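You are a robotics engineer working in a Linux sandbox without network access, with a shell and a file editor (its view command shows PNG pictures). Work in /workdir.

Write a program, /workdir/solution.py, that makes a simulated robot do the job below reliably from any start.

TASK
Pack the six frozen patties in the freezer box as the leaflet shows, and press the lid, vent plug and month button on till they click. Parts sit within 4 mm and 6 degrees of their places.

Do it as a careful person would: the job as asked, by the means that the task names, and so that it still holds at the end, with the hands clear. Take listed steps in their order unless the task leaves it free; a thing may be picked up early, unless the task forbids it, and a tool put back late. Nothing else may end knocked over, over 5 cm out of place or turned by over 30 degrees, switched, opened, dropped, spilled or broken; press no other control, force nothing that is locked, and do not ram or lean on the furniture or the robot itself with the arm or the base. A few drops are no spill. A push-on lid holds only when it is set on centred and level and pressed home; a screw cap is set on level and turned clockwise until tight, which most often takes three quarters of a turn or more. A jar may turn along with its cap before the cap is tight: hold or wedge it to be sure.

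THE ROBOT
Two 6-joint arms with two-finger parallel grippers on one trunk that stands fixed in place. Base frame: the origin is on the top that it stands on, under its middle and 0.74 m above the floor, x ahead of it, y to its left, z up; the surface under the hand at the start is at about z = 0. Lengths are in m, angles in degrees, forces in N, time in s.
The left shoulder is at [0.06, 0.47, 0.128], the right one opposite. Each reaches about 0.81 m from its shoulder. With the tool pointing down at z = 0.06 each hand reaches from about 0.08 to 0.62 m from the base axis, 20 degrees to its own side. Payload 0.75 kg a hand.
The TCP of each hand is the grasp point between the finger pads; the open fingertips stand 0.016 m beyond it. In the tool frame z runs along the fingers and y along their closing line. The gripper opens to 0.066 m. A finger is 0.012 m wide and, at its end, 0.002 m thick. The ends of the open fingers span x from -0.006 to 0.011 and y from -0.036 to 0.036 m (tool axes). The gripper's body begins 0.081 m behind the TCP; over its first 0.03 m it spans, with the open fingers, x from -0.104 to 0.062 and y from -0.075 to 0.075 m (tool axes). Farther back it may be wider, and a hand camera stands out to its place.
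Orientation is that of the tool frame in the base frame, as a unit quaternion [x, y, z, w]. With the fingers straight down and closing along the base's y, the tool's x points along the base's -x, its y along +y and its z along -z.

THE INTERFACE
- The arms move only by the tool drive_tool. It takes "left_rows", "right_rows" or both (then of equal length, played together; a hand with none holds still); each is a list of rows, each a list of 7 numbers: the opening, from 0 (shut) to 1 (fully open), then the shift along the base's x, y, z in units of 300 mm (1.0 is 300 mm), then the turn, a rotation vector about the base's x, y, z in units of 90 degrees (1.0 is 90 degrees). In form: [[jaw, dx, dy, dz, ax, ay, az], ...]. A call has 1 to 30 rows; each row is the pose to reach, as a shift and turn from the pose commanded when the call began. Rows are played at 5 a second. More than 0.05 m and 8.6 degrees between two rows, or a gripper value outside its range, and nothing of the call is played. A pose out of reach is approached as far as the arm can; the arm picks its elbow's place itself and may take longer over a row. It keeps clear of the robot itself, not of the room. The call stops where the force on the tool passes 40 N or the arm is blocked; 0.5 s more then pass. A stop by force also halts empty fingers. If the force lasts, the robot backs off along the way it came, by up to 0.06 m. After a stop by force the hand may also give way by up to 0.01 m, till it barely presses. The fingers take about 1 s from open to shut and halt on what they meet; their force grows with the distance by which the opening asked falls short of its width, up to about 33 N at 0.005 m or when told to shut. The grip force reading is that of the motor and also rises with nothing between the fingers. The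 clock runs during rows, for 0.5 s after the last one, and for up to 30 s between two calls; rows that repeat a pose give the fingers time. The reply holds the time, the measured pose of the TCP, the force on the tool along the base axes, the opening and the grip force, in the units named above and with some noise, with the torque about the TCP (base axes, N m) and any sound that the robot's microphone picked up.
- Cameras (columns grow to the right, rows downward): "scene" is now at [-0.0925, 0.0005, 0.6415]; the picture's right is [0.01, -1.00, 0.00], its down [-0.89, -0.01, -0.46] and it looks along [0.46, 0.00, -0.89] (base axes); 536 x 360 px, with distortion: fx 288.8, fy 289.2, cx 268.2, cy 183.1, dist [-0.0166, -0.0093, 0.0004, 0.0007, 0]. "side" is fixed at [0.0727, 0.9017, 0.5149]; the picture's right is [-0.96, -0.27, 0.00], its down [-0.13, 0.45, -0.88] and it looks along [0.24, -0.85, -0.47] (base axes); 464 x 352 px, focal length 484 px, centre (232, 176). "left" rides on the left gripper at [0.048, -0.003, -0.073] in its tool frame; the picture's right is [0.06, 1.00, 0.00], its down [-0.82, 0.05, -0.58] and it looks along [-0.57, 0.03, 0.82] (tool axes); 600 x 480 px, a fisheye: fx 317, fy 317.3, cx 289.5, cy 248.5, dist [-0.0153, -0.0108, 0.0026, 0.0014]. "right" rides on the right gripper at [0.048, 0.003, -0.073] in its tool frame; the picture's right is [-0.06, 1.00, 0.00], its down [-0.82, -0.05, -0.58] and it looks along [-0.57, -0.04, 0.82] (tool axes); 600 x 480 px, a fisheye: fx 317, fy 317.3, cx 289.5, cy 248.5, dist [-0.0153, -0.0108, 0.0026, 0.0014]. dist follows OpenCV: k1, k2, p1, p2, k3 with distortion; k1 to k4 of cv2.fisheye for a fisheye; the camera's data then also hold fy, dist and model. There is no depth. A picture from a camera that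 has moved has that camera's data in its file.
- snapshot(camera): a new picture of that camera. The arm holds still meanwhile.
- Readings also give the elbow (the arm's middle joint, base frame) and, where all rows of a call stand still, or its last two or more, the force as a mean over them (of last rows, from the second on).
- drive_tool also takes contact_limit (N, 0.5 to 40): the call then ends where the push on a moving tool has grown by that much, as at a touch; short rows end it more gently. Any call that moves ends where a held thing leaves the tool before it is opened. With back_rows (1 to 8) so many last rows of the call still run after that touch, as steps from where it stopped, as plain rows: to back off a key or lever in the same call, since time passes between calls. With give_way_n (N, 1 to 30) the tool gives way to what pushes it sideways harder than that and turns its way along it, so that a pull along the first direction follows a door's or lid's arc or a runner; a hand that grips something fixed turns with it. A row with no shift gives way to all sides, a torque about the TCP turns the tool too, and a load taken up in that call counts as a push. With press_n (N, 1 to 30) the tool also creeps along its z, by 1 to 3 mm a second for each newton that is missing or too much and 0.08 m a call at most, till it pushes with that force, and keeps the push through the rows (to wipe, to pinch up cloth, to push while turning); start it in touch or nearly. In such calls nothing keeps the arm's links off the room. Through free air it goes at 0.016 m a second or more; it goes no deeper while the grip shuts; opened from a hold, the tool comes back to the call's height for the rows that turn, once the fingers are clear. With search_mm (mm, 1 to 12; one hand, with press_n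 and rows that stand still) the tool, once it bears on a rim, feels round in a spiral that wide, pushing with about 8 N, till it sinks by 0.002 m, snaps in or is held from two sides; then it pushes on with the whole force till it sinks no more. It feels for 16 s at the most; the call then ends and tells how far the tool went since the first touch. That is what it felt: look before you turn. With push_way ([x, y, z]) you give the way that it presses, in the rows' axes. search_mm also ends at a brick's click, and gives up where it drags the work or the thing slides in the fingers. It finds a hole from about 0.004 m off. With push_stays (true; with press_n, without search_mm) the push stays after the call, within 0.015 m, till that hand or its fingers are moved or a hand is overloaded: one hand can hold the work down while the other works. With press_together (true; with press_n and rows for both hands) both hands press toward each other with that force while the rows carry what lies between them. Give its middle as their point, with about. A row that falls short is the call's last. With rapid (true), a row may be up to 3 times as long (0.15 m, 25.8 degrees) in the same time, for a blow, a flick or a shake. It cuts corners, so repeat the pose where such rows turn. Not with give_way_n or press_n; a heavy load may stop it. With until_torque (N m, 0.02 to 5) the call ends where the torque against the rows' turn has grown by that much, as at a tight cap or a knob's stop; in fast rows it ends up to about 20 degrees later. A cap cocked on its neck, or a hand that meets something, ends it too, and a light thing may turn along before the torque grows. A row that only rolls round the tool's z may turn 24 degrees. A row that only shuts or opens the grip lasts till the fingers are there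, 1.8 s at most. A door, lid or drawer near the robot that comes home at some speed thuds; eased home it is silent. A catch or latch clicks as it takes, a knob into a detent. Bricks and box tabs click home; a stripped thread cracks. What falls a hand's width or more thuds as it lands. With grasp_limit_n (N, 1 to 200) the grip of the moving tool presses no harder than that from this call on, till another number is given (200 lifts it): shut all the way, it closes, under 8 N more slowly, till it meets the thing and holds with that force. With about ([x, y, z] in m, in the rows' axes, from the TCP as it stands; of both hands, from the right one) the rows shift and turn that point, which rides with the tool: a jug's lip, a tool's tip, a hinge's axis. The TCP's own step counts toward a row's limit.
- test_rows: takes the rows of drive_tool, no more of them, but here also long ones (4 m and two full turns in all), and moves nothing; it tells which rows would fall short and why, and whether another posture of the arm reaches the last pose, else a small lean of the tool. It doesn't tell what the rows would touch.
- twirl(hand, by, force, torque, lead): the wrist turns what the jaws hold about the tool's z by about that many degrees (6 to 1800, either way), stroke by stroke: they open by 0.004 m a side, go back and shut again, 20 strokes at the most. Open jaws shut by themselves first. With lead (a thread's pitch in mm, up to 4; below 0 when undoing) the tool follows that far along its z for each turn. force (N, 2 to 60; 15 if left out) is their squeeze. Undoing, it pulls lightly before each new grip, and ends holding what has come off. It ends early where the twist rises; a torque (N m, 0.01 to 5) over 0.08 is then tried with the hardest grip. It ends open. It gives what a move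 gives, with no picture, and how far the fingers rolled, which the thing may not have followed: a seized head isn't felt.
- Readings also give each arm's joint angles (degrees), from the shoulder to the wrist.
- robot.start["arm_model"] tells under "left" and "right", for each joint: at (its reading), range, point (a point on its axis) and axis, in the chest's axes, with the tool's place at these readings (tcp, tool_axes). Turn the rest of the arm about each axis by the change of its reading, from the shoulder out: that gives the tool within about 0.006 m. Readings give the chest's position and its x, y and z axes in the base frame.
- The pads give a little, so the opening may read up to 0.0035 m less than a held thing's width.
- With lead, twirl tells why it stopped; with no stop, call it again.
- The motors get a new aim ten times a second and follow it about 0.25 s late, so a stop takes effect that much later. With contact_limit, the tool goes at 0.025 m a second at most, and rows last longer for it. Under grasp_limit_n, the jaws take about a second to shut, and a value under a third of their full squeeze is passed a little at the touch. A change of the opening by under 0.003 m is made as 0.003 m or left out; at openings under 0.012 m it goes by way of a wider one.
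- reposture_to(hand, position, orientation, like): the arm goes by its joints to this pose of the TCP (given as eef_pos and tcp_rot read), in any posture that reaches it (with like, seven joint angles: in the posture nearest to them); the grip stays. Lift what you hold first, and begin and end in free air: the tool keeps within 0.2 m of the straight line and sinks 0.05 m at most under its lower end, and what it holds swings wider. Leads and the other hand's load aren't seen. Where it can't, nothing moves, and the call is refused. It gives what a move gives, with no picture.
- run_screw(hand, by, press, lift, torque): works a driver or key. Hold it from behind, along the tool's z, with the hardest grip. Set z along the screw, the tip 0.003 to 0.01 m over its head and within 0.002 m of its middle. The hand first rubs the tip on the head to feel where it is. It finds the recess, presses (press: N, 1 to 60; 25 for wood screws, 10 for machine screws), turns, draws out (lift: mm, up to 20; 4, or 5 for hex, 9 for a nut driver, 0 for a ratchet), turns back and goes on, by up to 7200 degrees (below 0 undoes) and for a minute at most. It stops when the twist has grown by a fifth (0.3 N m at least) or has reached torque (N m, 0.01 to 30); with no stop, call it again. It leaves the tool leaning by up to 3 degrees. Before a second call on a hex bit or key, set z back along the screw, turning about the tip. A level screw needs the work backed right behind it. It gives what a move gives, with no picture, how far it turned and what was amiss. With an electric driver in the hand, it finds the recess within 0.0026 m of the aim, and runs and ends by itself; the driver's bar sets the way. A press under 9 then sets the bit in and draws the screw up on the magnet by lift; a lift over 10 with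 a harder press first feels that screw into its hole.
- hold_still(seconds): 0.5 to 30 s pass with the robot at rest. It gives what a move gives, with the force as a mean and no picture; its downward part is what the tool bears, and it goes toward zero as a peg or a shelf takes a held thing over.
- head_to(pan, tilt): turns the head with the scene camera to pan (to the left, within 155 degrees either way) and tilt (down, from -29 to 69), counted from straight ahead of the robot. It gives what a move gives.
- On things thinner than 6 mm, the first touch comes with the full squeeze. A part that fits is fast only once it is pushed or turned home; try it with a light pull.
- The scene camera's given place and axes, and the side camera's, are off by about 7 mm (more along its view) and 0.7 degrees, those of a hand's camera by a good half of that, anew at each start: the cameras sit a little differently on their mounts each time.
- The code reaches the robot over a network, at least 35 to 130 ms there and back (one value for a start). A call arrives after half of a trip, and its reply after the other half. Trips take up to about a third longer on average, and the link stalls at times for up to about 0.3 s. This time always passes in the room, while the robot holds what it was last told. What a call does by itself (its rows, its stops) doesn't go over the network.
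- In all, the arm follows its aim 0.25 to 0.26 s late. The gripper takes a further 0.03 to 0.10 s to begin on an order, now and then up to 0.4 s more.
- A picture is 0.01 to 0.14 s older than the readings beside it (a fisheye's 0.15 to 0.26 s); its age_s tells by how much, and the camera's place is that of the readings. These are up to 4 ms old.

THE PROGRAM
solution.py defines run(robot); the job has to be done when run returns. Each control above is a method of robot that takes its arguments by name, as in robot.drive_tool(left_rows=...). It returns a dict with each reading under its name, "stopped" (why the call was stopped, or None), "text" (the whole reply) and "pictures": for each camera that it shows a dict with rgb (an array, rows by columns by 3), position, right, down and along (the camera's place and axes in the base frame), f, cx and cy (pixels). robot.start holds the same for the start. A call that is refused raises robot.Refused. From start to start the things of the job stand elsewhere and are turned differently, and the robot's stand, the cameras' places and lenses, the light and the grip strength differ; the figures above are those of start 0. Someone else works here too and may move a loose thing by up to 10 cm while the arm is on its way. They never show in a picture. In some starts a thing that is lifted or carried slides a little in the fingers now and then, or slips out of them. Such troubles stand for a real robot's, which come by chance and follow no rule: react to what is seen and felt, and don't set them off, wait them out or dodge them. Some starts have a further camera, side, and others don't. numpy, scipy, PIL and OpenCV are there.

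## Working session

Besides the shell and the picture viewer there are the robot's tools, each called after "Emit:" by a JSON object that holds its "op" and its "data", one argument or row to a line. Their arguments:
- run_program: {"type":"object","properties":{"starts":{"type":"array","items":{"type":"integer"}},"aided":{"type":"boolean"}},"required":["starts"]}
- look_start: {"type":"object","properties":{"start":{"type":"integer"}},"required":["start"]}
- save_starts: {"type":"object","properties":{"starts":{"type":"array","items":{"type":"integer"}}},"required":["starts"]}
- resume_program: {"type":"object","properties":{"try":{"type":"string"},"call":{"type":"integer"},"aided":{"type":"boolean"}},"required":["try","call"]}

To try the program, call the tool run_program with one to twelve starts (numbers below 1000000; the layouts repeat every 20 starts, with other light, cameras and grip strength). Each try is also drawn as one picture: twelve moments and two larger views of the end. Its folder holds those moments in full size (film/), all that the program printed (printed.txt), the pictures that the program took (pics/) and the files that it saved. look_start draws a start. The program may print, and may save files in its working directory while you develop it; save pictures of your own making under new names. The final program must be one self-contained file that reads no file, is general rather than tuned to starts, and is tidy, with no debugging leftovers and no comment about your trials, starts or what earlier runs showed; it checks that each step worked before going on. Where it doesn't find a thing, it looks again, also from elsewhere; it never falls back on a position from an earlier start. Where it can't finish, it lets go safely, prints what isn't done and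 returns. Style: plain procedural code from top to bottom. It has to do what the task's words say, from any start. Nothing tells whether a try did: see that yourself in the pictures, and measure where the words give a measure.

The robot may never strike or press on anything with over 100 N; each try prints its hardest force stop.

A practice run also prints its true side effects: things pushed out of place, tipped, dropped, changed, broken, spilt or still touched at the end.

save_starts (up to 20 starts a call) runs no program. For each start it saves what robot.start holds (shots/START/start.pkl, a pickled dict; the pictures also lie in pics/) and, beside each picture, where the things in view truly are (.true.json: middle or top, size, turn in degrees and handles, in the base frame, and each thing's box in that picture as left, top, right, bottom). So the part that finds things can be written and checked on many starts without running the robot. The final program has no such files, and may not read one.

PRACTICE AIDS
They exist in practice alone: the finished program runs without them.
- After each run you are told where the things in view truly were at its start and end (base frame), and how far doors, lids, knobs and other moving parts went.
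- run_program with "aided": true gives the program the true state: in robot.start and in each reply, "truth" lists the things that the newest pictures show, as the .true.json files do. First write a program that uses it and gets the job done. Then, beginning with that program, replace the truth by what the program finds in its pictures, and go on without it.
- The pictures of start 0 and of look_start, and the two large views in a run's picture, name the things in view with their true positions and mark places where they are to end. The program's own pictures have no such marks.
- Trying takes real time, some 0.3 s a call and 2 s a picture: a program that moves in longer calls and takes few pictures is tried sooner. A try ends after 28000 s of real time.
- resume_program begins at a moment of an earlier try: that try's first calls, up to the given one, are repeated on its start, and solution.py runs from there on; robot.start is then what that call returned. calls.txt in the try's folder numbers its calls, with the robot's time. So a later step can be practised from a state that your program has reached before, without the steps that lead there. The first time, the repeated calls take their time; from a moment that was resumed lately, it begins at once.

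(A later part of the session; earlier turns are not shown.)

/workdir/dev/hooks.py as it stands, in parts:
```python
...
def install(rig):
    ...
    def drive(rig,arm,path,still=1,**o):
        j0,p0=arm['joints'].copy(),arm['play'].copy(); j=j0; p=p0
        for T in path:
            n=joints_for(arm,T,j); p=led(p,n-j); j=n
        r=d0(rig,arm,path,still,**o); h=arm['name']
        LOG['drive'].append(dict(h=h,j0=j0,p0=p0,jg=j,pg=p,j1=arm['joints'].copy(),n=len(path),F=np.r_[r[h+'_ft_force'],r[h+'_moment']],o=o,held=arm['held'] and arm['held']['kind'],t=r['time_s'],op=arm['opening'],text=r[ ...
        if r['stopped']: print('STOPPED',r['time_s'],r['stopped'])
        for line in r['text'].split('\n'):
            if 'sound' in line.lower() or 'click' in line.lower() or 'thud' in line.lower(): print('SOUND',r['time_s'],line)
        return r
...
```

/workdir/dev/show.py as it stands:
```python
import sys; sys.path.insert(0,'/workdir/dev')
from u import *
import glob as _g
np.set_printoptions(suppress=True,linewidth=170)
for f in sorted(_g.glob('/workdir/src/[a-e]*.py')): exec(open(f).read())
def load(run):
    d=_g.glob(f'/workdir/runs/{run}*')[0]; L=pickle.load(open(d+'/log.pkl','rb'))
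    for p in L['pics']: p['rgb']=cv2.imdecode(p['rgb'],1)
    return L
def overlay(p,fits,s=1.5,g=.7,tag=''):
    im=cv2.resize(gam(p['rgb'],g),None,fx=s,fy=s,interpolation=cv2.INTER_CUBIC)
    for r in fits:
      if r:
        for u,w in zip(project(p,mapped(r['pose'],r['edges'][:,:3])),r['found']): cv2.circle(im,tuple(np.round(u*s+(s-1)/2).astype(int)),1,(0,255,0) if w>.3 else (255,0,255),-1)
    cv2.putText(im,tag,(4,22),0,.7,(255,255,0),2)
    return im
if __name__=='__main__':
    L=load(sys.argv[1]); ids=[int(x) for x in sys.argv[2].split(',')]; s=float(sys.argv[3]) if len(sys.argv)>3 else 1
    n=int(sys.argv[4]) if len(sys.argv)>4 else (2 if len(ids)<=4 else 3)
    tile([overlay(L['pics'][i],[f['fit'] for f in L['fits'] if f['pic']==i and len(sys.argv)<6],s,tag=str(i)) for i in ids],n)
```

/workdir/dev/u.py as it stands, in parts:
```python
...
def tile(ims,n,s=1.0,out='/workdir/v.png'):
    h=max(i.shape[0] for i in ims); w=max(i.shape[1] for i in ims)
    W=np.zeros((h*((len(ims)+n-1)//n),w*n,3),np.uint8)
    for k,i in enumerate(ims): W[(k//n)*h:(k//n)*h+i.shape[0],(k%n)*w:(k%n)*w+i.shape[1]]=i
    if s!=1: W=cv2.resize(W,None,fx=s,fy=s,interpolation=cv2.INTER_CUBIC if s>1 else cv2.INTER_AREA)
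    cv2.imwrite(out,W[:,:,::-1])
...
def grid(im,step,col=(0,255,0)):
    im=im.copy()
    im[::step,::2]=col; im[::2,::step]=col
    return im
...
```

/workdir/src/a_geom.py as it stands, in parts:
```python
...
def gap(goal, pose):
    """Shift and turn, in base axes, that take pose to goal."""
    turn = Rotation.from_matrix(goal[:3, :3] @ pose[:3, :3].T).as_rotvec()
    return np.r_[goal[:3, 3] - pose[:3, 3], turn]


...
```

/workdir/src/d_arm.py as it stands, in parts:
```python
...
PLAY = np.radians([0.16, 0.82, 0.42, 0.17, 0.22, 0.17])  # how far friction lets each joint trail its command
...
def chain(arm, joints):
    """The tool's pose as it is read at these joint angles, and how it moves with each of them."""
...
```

```bash
cd /workdir && sed -i "s/if 'sound' in line.lower() or 'click' in line.lower() or 'thud' in line.lower()/if 'heard' in line.lower()/" dev/hooks.py && python3 - <<'E'
import sys; sys.path.insert(0,'dev')
from show import *
L=load('008')
for i,e in enumerate(L['drive']):
    for l in e['text'].split('\n'):
        if 'heard' in l or not (l.startswith(('left','right','chest','head','time'))): print(i,e['t'],e['held'],e['o'],l)
for i in (100,109,118):
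    for t in L['pics'][i]['truth']:
        if t['name'] in('vent plug','month button','freezer box lid'): print(i,t)
E
python3 dev/show.py 008 100,106,107,108,109,112,115,117,118 1 3 x
```

```text
373 621.1 lid {'press_n': 25} heard: snap
100 {'name': 'freezer box lid', 'centre': [0.201, 0.012, 0.08], 'size': [0.18, 0.118, 0.029], 'yaw': 4.0, 'tilt': 0, 'foot_top_z': [0.065, 0.094]}
100 {'name': 'vent plug', 'centre': [0.152, 0.235, 0.007], 'size': [0.024, 0.024, 0.014], 'yaw': -84.0, 'tilt': 0, 'foot_top_z': [0.0, 0.015]}
100 {'name': 'month button', 'centre': [0.037, -0.278, 0.007], 'size': [0.036, 0.036, 0.014], 'yaw': 132.0, 'tilt': 0, 'foot_top_z': [0.0, 0.015]}
109 {'name': 'freezer box lid', 'centre': [0.2, 0.011, 0.08], 'size': [0.18, 0.118, 0.029], 'yaw': 4.0, 'tilt': 0, 'foot_top_z': [0.065, 0.094]}
109 {'name': 'vent plug', 'centre': [0.147, 0.006, 0.087], 'size': [0.024, 0.024, 0.014], 'yaw': -83.0, 'tilt': 12, 'foot_top_z': [0.078, 0.097]}
109 {'name': 'month button', 'centre': [0.037, -0.278, 0.007], 'size': [0.036, 0.036, 0.014], 'yaw': 132.0, 'tilt': 0, 'foot_top_z': [0.0, 0.015]}
118 {'name': 'freezer box lid', 'centre': [0.201, 0.012, 0.08], 'size': [0.18, 0.118, 0.029], 'yaw': 4.0, 'tilt': 0, 'foot_top_z': [0.065, 0.094]}
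118 {'name': 'vent plug', 'centre': [0.147, 0.007, 0.087], 'size': [0.024, 0.024, 0.014], 'yaw': -83.0, 'tilt': 12, 'foot_top_z': [0.078, 0.097]}
118 {'name': 'month button', 'centre': [0.254, 0.016, 0.086], 'size': [0.036, 0.036, 0.014], 'yaw': 130.0, 'tilt': 0, 'foot_top_z': [0.079, 0.093]}
```

View /workdir/v.png

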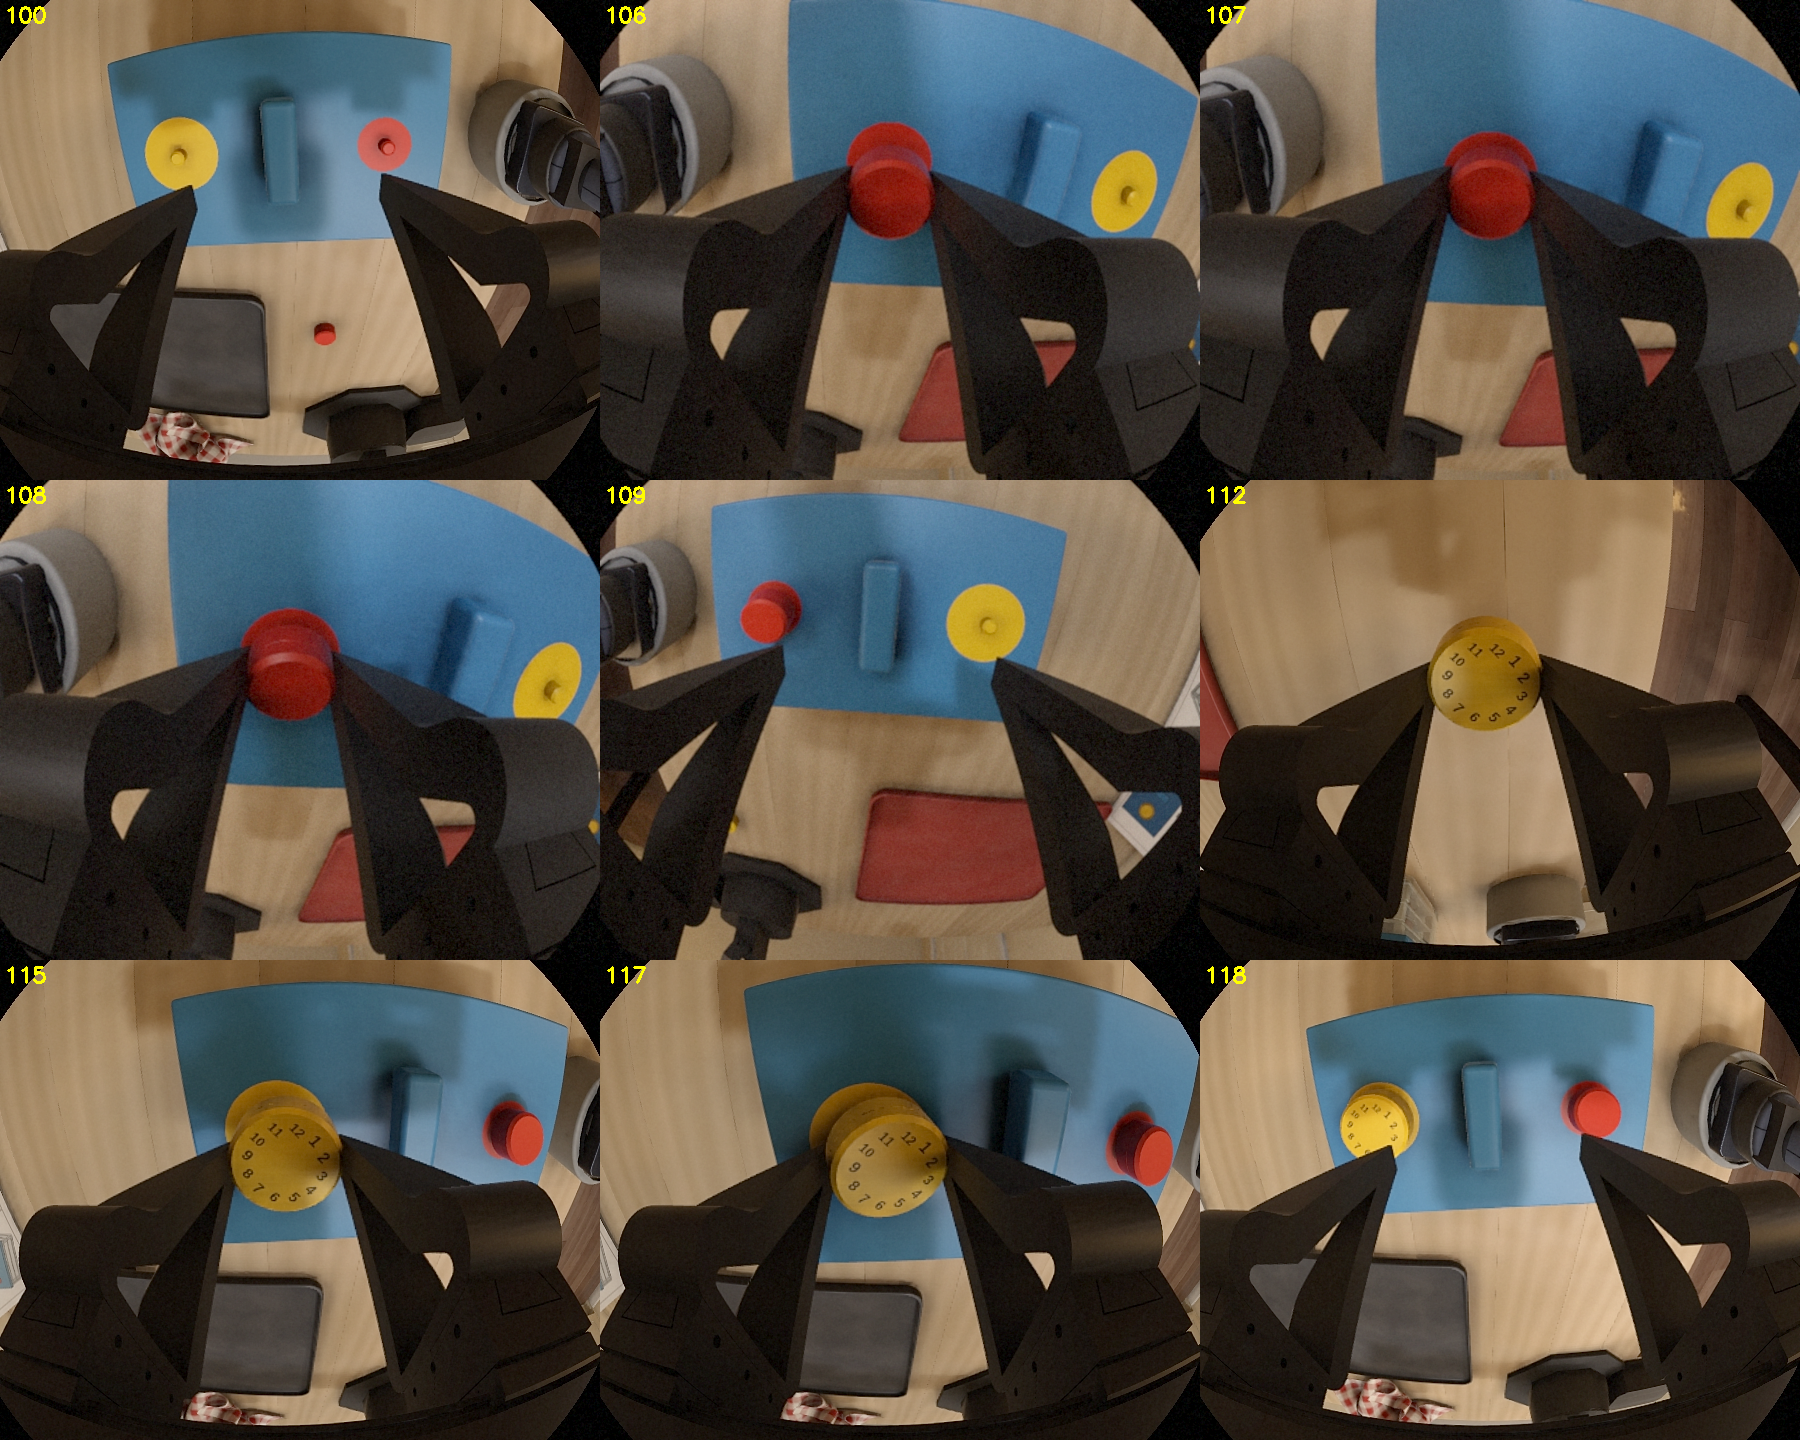

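```bash
cd /workdir && cat > dev/an4.py <<'E'
import sys; sys.path.insert(0,'/workdir/dev')
from show import *
L=load('008'); D=np.degrees; d=L['drive']
for i,e in enumerate(d):
    if i and (e['F'][2]>6.5 and e['n']>0 or 'press_n' in e['o']):
        p=d[i-1]; arm=L['arms'][e['h']]; J=chain(arm,e['j1'])[1]
        T0,T1=chain(arm,e['j0'])[0],chain(arm,e['j1'])[0]
        dl=(e['jg']+e['pg']-e['j1'])-e['p0']
        print(i,e['h'],e['held'],e['o'],'dlag',np.round(D(dl),2),'dF',np.round(e['F']-p['F'],1),'dtau',np.round(-J.T@(e['F']-p['F']),2)[[0,1,2,4]],'moved',np.round(gap(T1,T0)*([1e3]*3+[57.3]*3),1), 'Jz',np.round(J[2,[1,2]],2))
# motion quality
for lo,hi in((1,1),(2,2),(3,4),(5,30)):
    E=np.array([gap(chain(L['arms'][e['h']],e['j1'])[0],chain(L['arms'][e['h']],e['jg'])[0]) for e in d if lo<=e['n']<=hi and e['F'][2]<6.5])
    print(lo,hi,len(E),'lat',np.round(np.percentile(norm(E[:,:2],axis=1),[50,90,99])*1e3,1),'z',np.round(np.percentile(abs(E[:,2]),[50,90,99])*1e3,1),'rot',np.round(D(np.percentile(norm(E[:,3:],axis=1),[50,90,99])),2))
E
python3 dev/an4.py; grep -E "settled|grasp miss|opened|placed" runs/008_start0/printed.txt | awk '{printf "%s | ", substr($0,1,44)} /opened/{print ""}'
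```

```text
92 left rack {} dlag [ 0.03  0.55 -0.1   0.02 -0.22 -0.34] dF [ 0.2 -1.7  9.3  0.2  0.  -0. ] dtau [-0.18  4.4   2.86  0.12] moved [ 0.2  0.4 -9.5 -0.2 -0.1 -0. ] Jz [-0.48 -0.27]
184 left rack {} dlag [ 0.12  0.04  0.2  -0.18 -0.38  0.  ] dF [-0.2  2.6  3.5  0.2  0.2  0. ] dtau [ 0.27  1.18 -0.11 -0.79] moved [ 1.5 -1.2 -8.5  0.3 -0.2  0. ] Jz [-0.48 -0.28]
283 right rack {} dlag [-0.34  0.43 -0.12  0.04 -0.07  0.01] dF [-1.7 -3.9  3.1 -0.1 -0.1 -0. ] dtau [-0.26  1.18 -0.42 -0.96] moved [-0.1 -0.3 -8.5  0.1 -0.1 -0. ] Jz [-0.5  -0.29]
372 right lid {} dlag [-0.22  0.3   0.33 -0.06 -0.47 -0.04] dF [-0.7 -1.4  8.1 -0.2 -0.  -0. ] dtau [-0.12  3.79  1.81 -0.46] moved [ 0.4  1.2 -2.2  0.2  0.1  0.2] Jz [-0.5  -0.29]
373 right lid {'press_n': 25} dlag [ 0.02  0.49 -1.11 -0.07  1.96  0.38] dF [-0.6 -3.9 16.6 -0.2  0.4  0.1] dtau [ 0.17  7.81  3.6  -0.99] moved [ 0.5  1.9 -1.4  1.3 -0.3  0.3] Jz [-0.5 -0.3]
387 left None {} dlag [-0.3   0.48 -0.08  0.09 -0.27 -0.86] dF [-0.8  1.1  8.1  0.1 -0.2  0.1] dtau [-0.04  1.97  1.19 -0.23] moved [-0.2  0.3 -5.3 -0.1 -0.1  0.2] Jz [-0.26 -0.21]
400 left plug {} dlag [-0.1   0.56  0.06  0.08 -0.15  0.04] dF [-2.2  6.2  3.9 -0.   0.1  0.1] dtau [-0.45  1.67 -0.63 -1.26] moved [-0.1 -0.1 -2.1 -0.1 -0.1  0. ] Jz [-0.48 -0.3 ]
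401 left plug {'press_n': 25} dlag [-0.03 -0.03 -0.9  -0.03  2.24 -0.21] dF [-0.2 -0.6 19.   0.4  0.   0. ] dtau [-0.11  8.72  5.44 -0.09] moved [ 0.2 -3.4 -4.6 -1.3 -0.2  0.2] Jz [-0.48 -0.3 ]
419 right None {} dlag [-0.02  0.1   0.37 -0.44 -0.76  1.13] dF [-1.2 -1.6 14.8 -0.2  0.5  0.1] dtau [-0.43  2.73  2.31 -0.46] moved [-0.3  1.8 -2.7  0.6  0.1  1.5] Jz [-0.21 -0.21]
433 right button {} dlag [-0.31  0.17  0.66 -0.11 -0.66  0.22] dF [-0.4  0.9  9.  -0.1 -0.  -0. ] dtau [-0.35  4.69  2.8   0.1 ] moved [ 0.3  0.7 -1.   0.2 -0.1 -0.2] Jz [-0.53 -0.3 ]
434 right button {'press_n': 25} dlag [-0.13  0.56 -2.25 -0.15  3.38  0.35] dF [-1.7 -5.3 16.4 -0.4  0.6  0.1] dtau [-0.01  7.93  3.1  -1.53] moved [-0.6  3.1 -6.4  1.6 -0.5  0.4] Jz [-0.53 -0.31]
1 1 160 lat [1.1 2.2 4.5] z [0.9 2.9 6.8] rot [0.34 0.66 1.16]
2 2 103 lat [1.  2.2 3.9] z [0.9 2.5 8.9] rot [0.33 0.55 1.02]
3 4 79 lat [1.4 2.8 5. ] z [0.9 2.7 6. ] rot [0.32 0.61 1.14]
5 30 50 lat [1.9 3.1 4.4] z [ 4.2  8.4 13.1] rot [1.07 1.6  2.09]
grasp miss [ 0.6  2.2  0.2  3.  -1.1  4.8] | settled 0.0012955817756448596 | settled 0.0011750563964053572 | placed z 0.005316178710601187 0.003138088616 | opened to 0.0208 | 
grasp miss [0.7 0.4 0.3 3.7 1.1 0.2] | settled 0.0005544629497617303 | settled 0.0006544452615686008 | placed z 0.013026244113366628 0.008047636170 | opened to 0.0541 | 
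grasp miss [ 0.2 -0.8 -1.3  3.1  1.2 -3.8] | settled 0.0005773351150630624 | settled 0.00043447408342883954 | placed z 0.0132884756403686 0.00763088328658 | opened to 0.0554 | 
grasp miss [-0.2 -1.   0.3 -1.2 -3.4 -4.6] | settled 0.0005707936540281711 | settled 0.000378992353319757 | placed z 0.026884001842871614 0.025033359794 | opened to 0.0221 | 
grasp miss [ 0.2 -0.3  0.1 -3.7 -0.5  0.4] | settled 0.00032595429461181394 | settled 0.0003700520342597427 | placed z 0.03096083495979662 0.0300047252199 | opened to 0.0568 | 
grasp miss [-0.5 -0.7 -0.2 -5.7  2.3 -0.6] | settled 0.0003153893144497153 | settled 0.0004589691791864268 | placed z 0.03044711019017259 0.0290178263989 | opened to 0.0568 | 
grasp miss [-0.1  0.3 -0.6  1.4 -4.1 -7.6] | settled 0.0004712526122824561 | settled 0.00022199427587957433 | placed z 0.04805481940212543 0.0469135328076 | opened to 0.0218 | 
grasp miss [ 1.  -0.3  1.4  1.2 -1.1  9.4] | settled 0.001055244632453155 | settled 0.0018478900016847821 | placed z 0.05405058002529421 0.0515522468845 | opened to 0.0568 | 
grasp miss [ 1.3 -0.5  1.5 -1.3 -6.4  1.4] | settled 0.0005214175363527398 | settled 0.0005129074749383691 | placed z 0.05196538248575917 0.0515761674305 | opened to 0.0568 | 
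grasp miss [ 0.9 -0.6  0.5  0.2  0.1  2.6] | settled 0.0005200695406976037 | settled 0.0001345999809279668 | placed z 0.07686556482747478 0.0758767370267 | opened to 0.0297 | 
grasp miss [ 0.4 -0.5 -1.8  1.7  1.7 -6.6] | settled 0.000517645053357916 | settled 0.0004991270160632701 | placed z 0.07576484463367514 0.0775455856969 | opened to 0.0353 | 
grasp miss [  0.3  -0.2  -1.7   5.3  -0.7 -2 | settled 0.00042083586927792773 | settled 0.0005668995672649657 | placed z 0.07328483722614598 0.0769005771467 | opened to 0.0479 | 
```

```bash
cd /workdir && grep -E "locate box" runs/008_start0/printed.txt | cut -c1-125 | sed -n '12,21p'; python3 dev/show.py 008 11,13,37,62,64,92,93,95,96
```

```text
  [38] locate box share 1.00 n 60 pose [193.9   8.5  73. ] yaw 2.9 moved [-4.7  4.  -0.2  2.3] true [0.2, 0.01] z [0.0, 0.073
  [39] locate box share 1.00 n 89 pose [193.6   8.4  73.1] yaw 3.0 moved [-0.3 -0.   0.1  0. ] true [0.2, 0.01] z [0.0, 0.073
  [40] locate box share 0.99 n 98 pose [193.3   8.5  73.1] yaw 3.0 moved [-0.3  0.  -0.   0. ] true [0.2, 0.01] z [0.0, 0.073
  [41] locate box share 0.92 n 101 pose [194.    8.   73.1] yaw 2.9 moved [ 0.7 -0.5  0.  -0.1] true [0.2, 0.01] z [0.0, 0.07
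  [42] locate box share 1.00 n 78 pose [193.9   8.4  73. ] yaw 2.9 moved [-0.1  0.4 -0.1  0. ] true [0.2, 0.01] z [0.0, 0.073
  [65] locate box share 1.00 n 95 pose [195.5  12.3  72.7] yaw 3.1 moved [ 1.6  3.9 -0.4  0.2] true [0.2, 0.01] z [0.0, 0.073
  [66] locate box share 1.00 n 93 pose [195.5  12.1  72.8] yaw 3.1 moved [ 0.  -0.2  0.2 -0. ] true [0.2, 0.01] z [0.0, 0.073
  [67] locate box share 0.97 n 116 pose [194.9  11.3  73.2] yaw 3.3 moved [-0.5 -0.8  0.4  0.2] true [0.2, 0.01] z [0.0, 0.07
  [68] locate box share 0.98 n 133 pose [195.2  11.2  72.8] yaw 3.1 moved [ 0.3 -0.1 -0.4 -0.2] true [0.2, 0.01] z [0.0, 0.07
  [69] locate box share 1.00 n 97 pose [194.7  10.7  72.9] yaw 3.1 moved [-0.5 -0.4  0.1 -0. ] true [0.2, 0.01] z [0.0, 0.073
```

View /workdir/v.png

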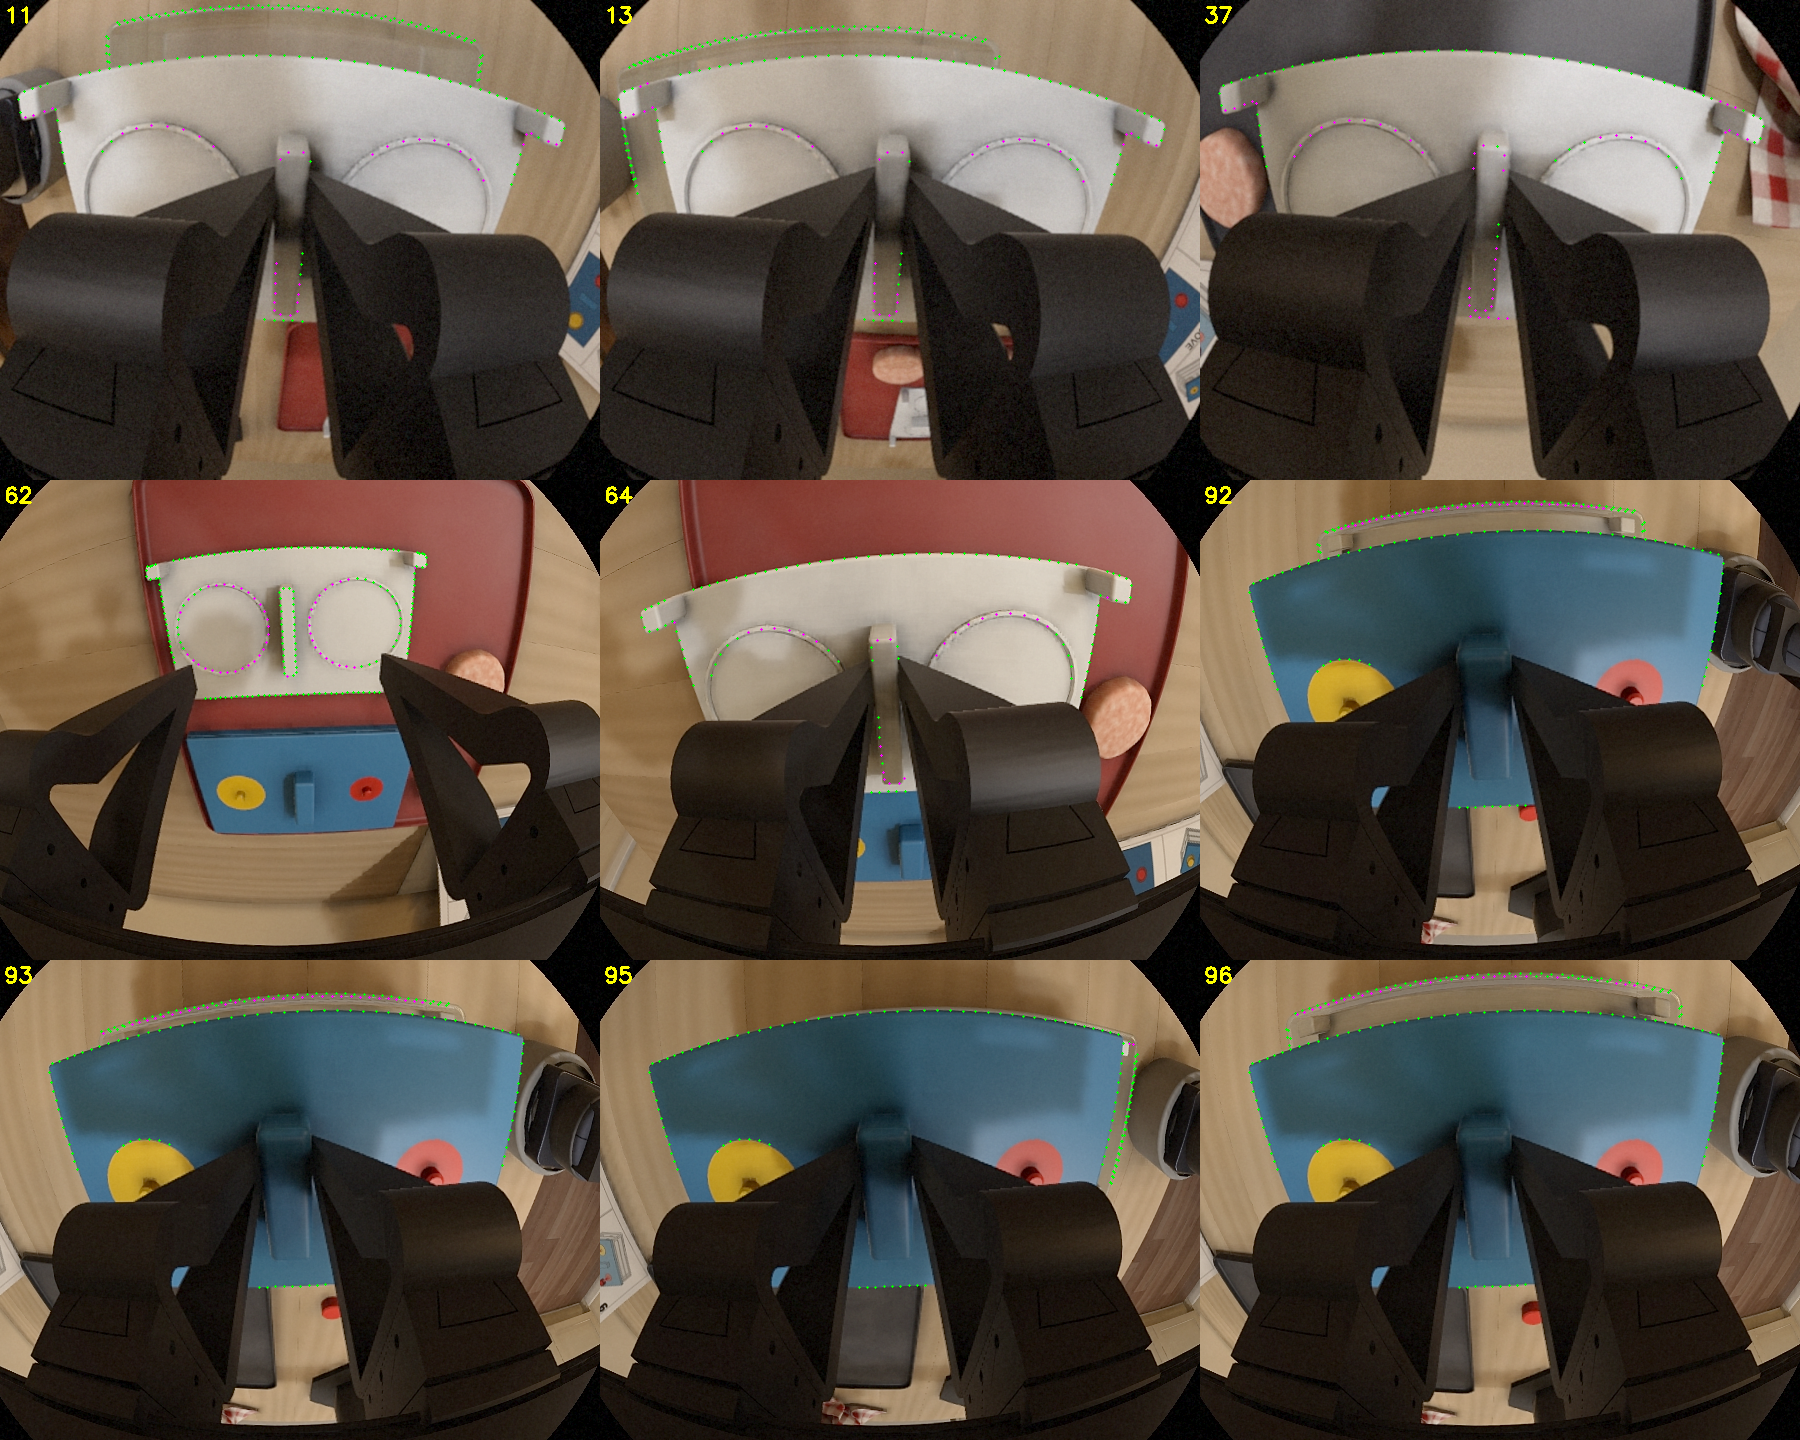

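```bash
cd /workdir && cat > dev/an5.py <<'E'
import sys; sys.path.insert(0,'/workdir/dev')
from show import *
import matplotlib; matplotlib.use('Agg'); import matplotlib.pyplot as plt
L=load(sys.argv[1]); D=np.degrees; d=L['drive']
fig,ax=plt.subplots(2,3,figsize=(16,9))
for j in range(6):
    a=ax.flat[j]
    for h,mk in (('left','o'),('right','x')):
        s=[e for e in d if e['h']==h]; P=[]
        for p,e in zip(s,s[1:]):
            m=D(p['j1']-p['j0'])[j]
            if abs(m)<.3 or e['n'] not in(1,2,3) or e['F'][2]>6.5 or p['F'][2]>6.5 or p['n']==0: continue
            sg=np.sign(m); P.append([sg*D(e['jg']+e['pg']-e['j0']-e['p0'])[j],sg*D(e['j1']-e['j0'])[j],e['n']])
        P=np.array(P); a.scatter(P[:,0],P[:,1],c=P[:,2],marker=mk,cmap='brg',s=18)
    a.plot([-4,4],[-4,4],'k:',lw=.5); w=2*D(PLAY[j]); a.plot([-4,-w,0,4],[-4+w,0,0,4],'k',lw=.5); r=[1.2,3.5,2.5,1.2,2,1.2][j]; a.set_xlim(-r,r*.7); a.set_ylim(-r*.7,r*.7); a.grid(); a.set_title(str(j))
plt.tight_layout(); plt.savefig('/workdir/v.png',dpi=90)
E
python3 dev/an5.py 008
```

```text
Traceback (most recent call last):
  File "/workdir/dev/an5.py", line 3, in <module>
    import matplotlib; matplotlib.use('Agg'); import matplotlib.pyplot as plt
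    ^^^^^^^^^^^^^^^^^
ModuleNotFoundError: No module named 'matplotlib'
```

View /workdir/v.png

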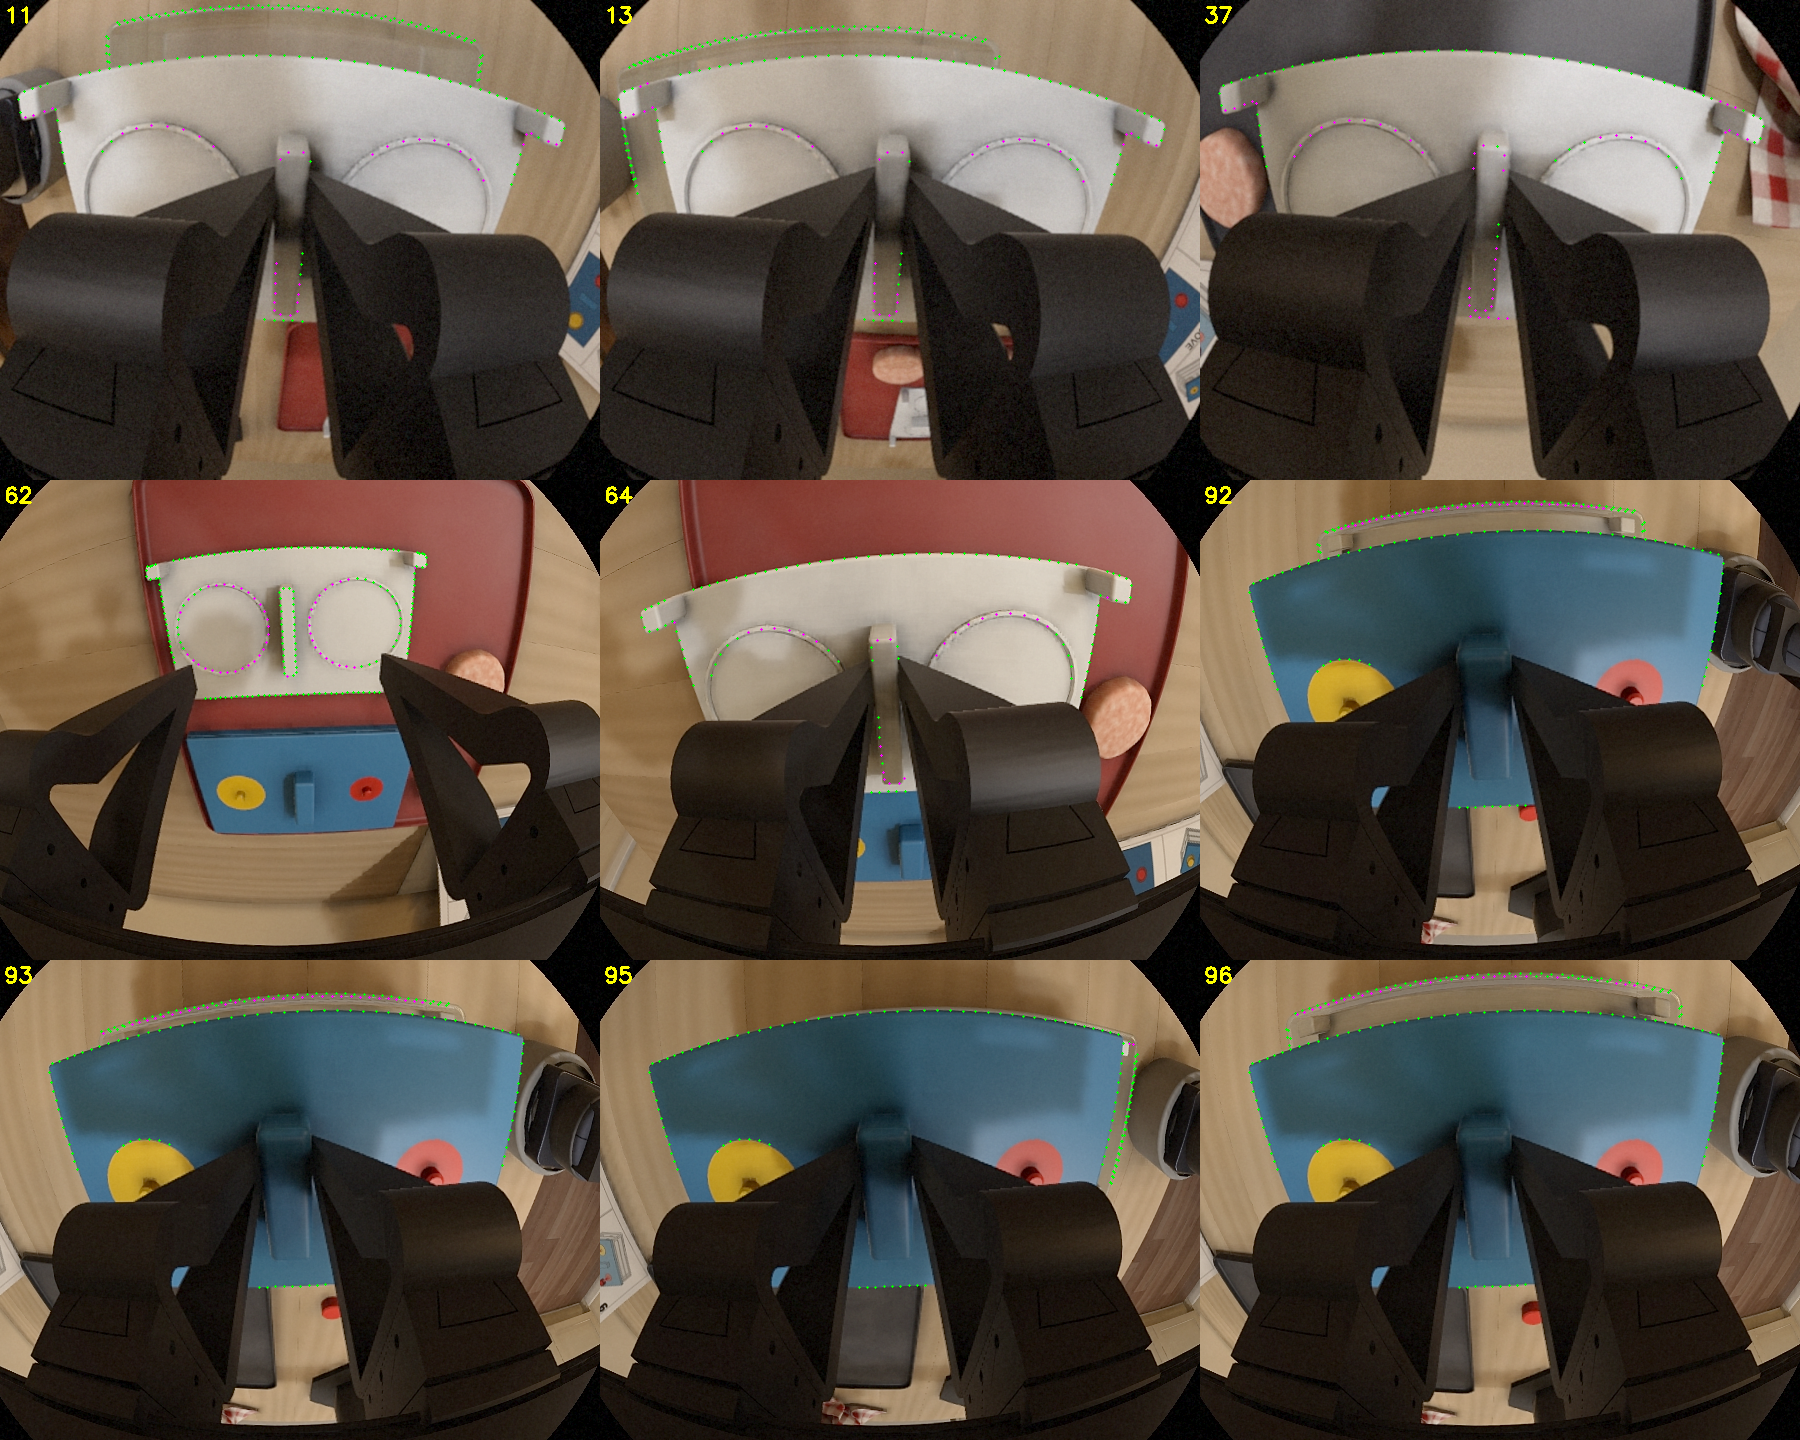

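```bash
cd /workdir && cat > dev/an5.py <<'E'
import sys; sys.path.insert(0,'/workdir/dev')
from show import *
L=load(sys.argv[1]); D=np.degrees; d=L['drive']; ims=[]
for j in range(6):
    r=[1.2,3.5,2.5,1.2,2,1.2][j]; im=np.full((400,480,3),255,np.uint8); px=lambda x,y:(int(280+x/r*280),int(200-y/r*280))
    for g in np.arange(-4,4,.5): cv2.line(im,px(g,-4),px(g,4),(225,)*3); cv2.line(im,px(-4,g),px(4,g),(225,)*3)
    w=2*D(PLAY[j]); cv2.polylines(im,[np.array([px(-4,-4+w),px(-w,0),px(0,0),px(4,4)])],False,(0,0,0))
    for h,col in (('left',(255,0,0)),('right',(0,0,255))):
        s=[e for e in d if e['h']==h]
        for p,e in zip(s,s[1:]):
            m=D(p['j1']-p['j0'])[j]
            if abs(m)<.3 or e['n'] not in(1,2,3) or e['F'][2]>6.5 or p['F'][2]>6.5 or p['n'] in (0,) or p['n']>4: continue
            sg=np.sign(m); cv2.circle(im,px(sg*D(e['jg']+e['pg']-e['j0']-e['p0'])[j],sg*D(e['j1']-e['j0'])[j]),2,col,-1 if e['n']==1 else 1)
    cv2.putText(im,str(j),(5,20),0,.7,(0,0,0)); ims.append(im)
tile(ims,3)
E
python3 dev/an5.py 008
```

```text
(no output)
```

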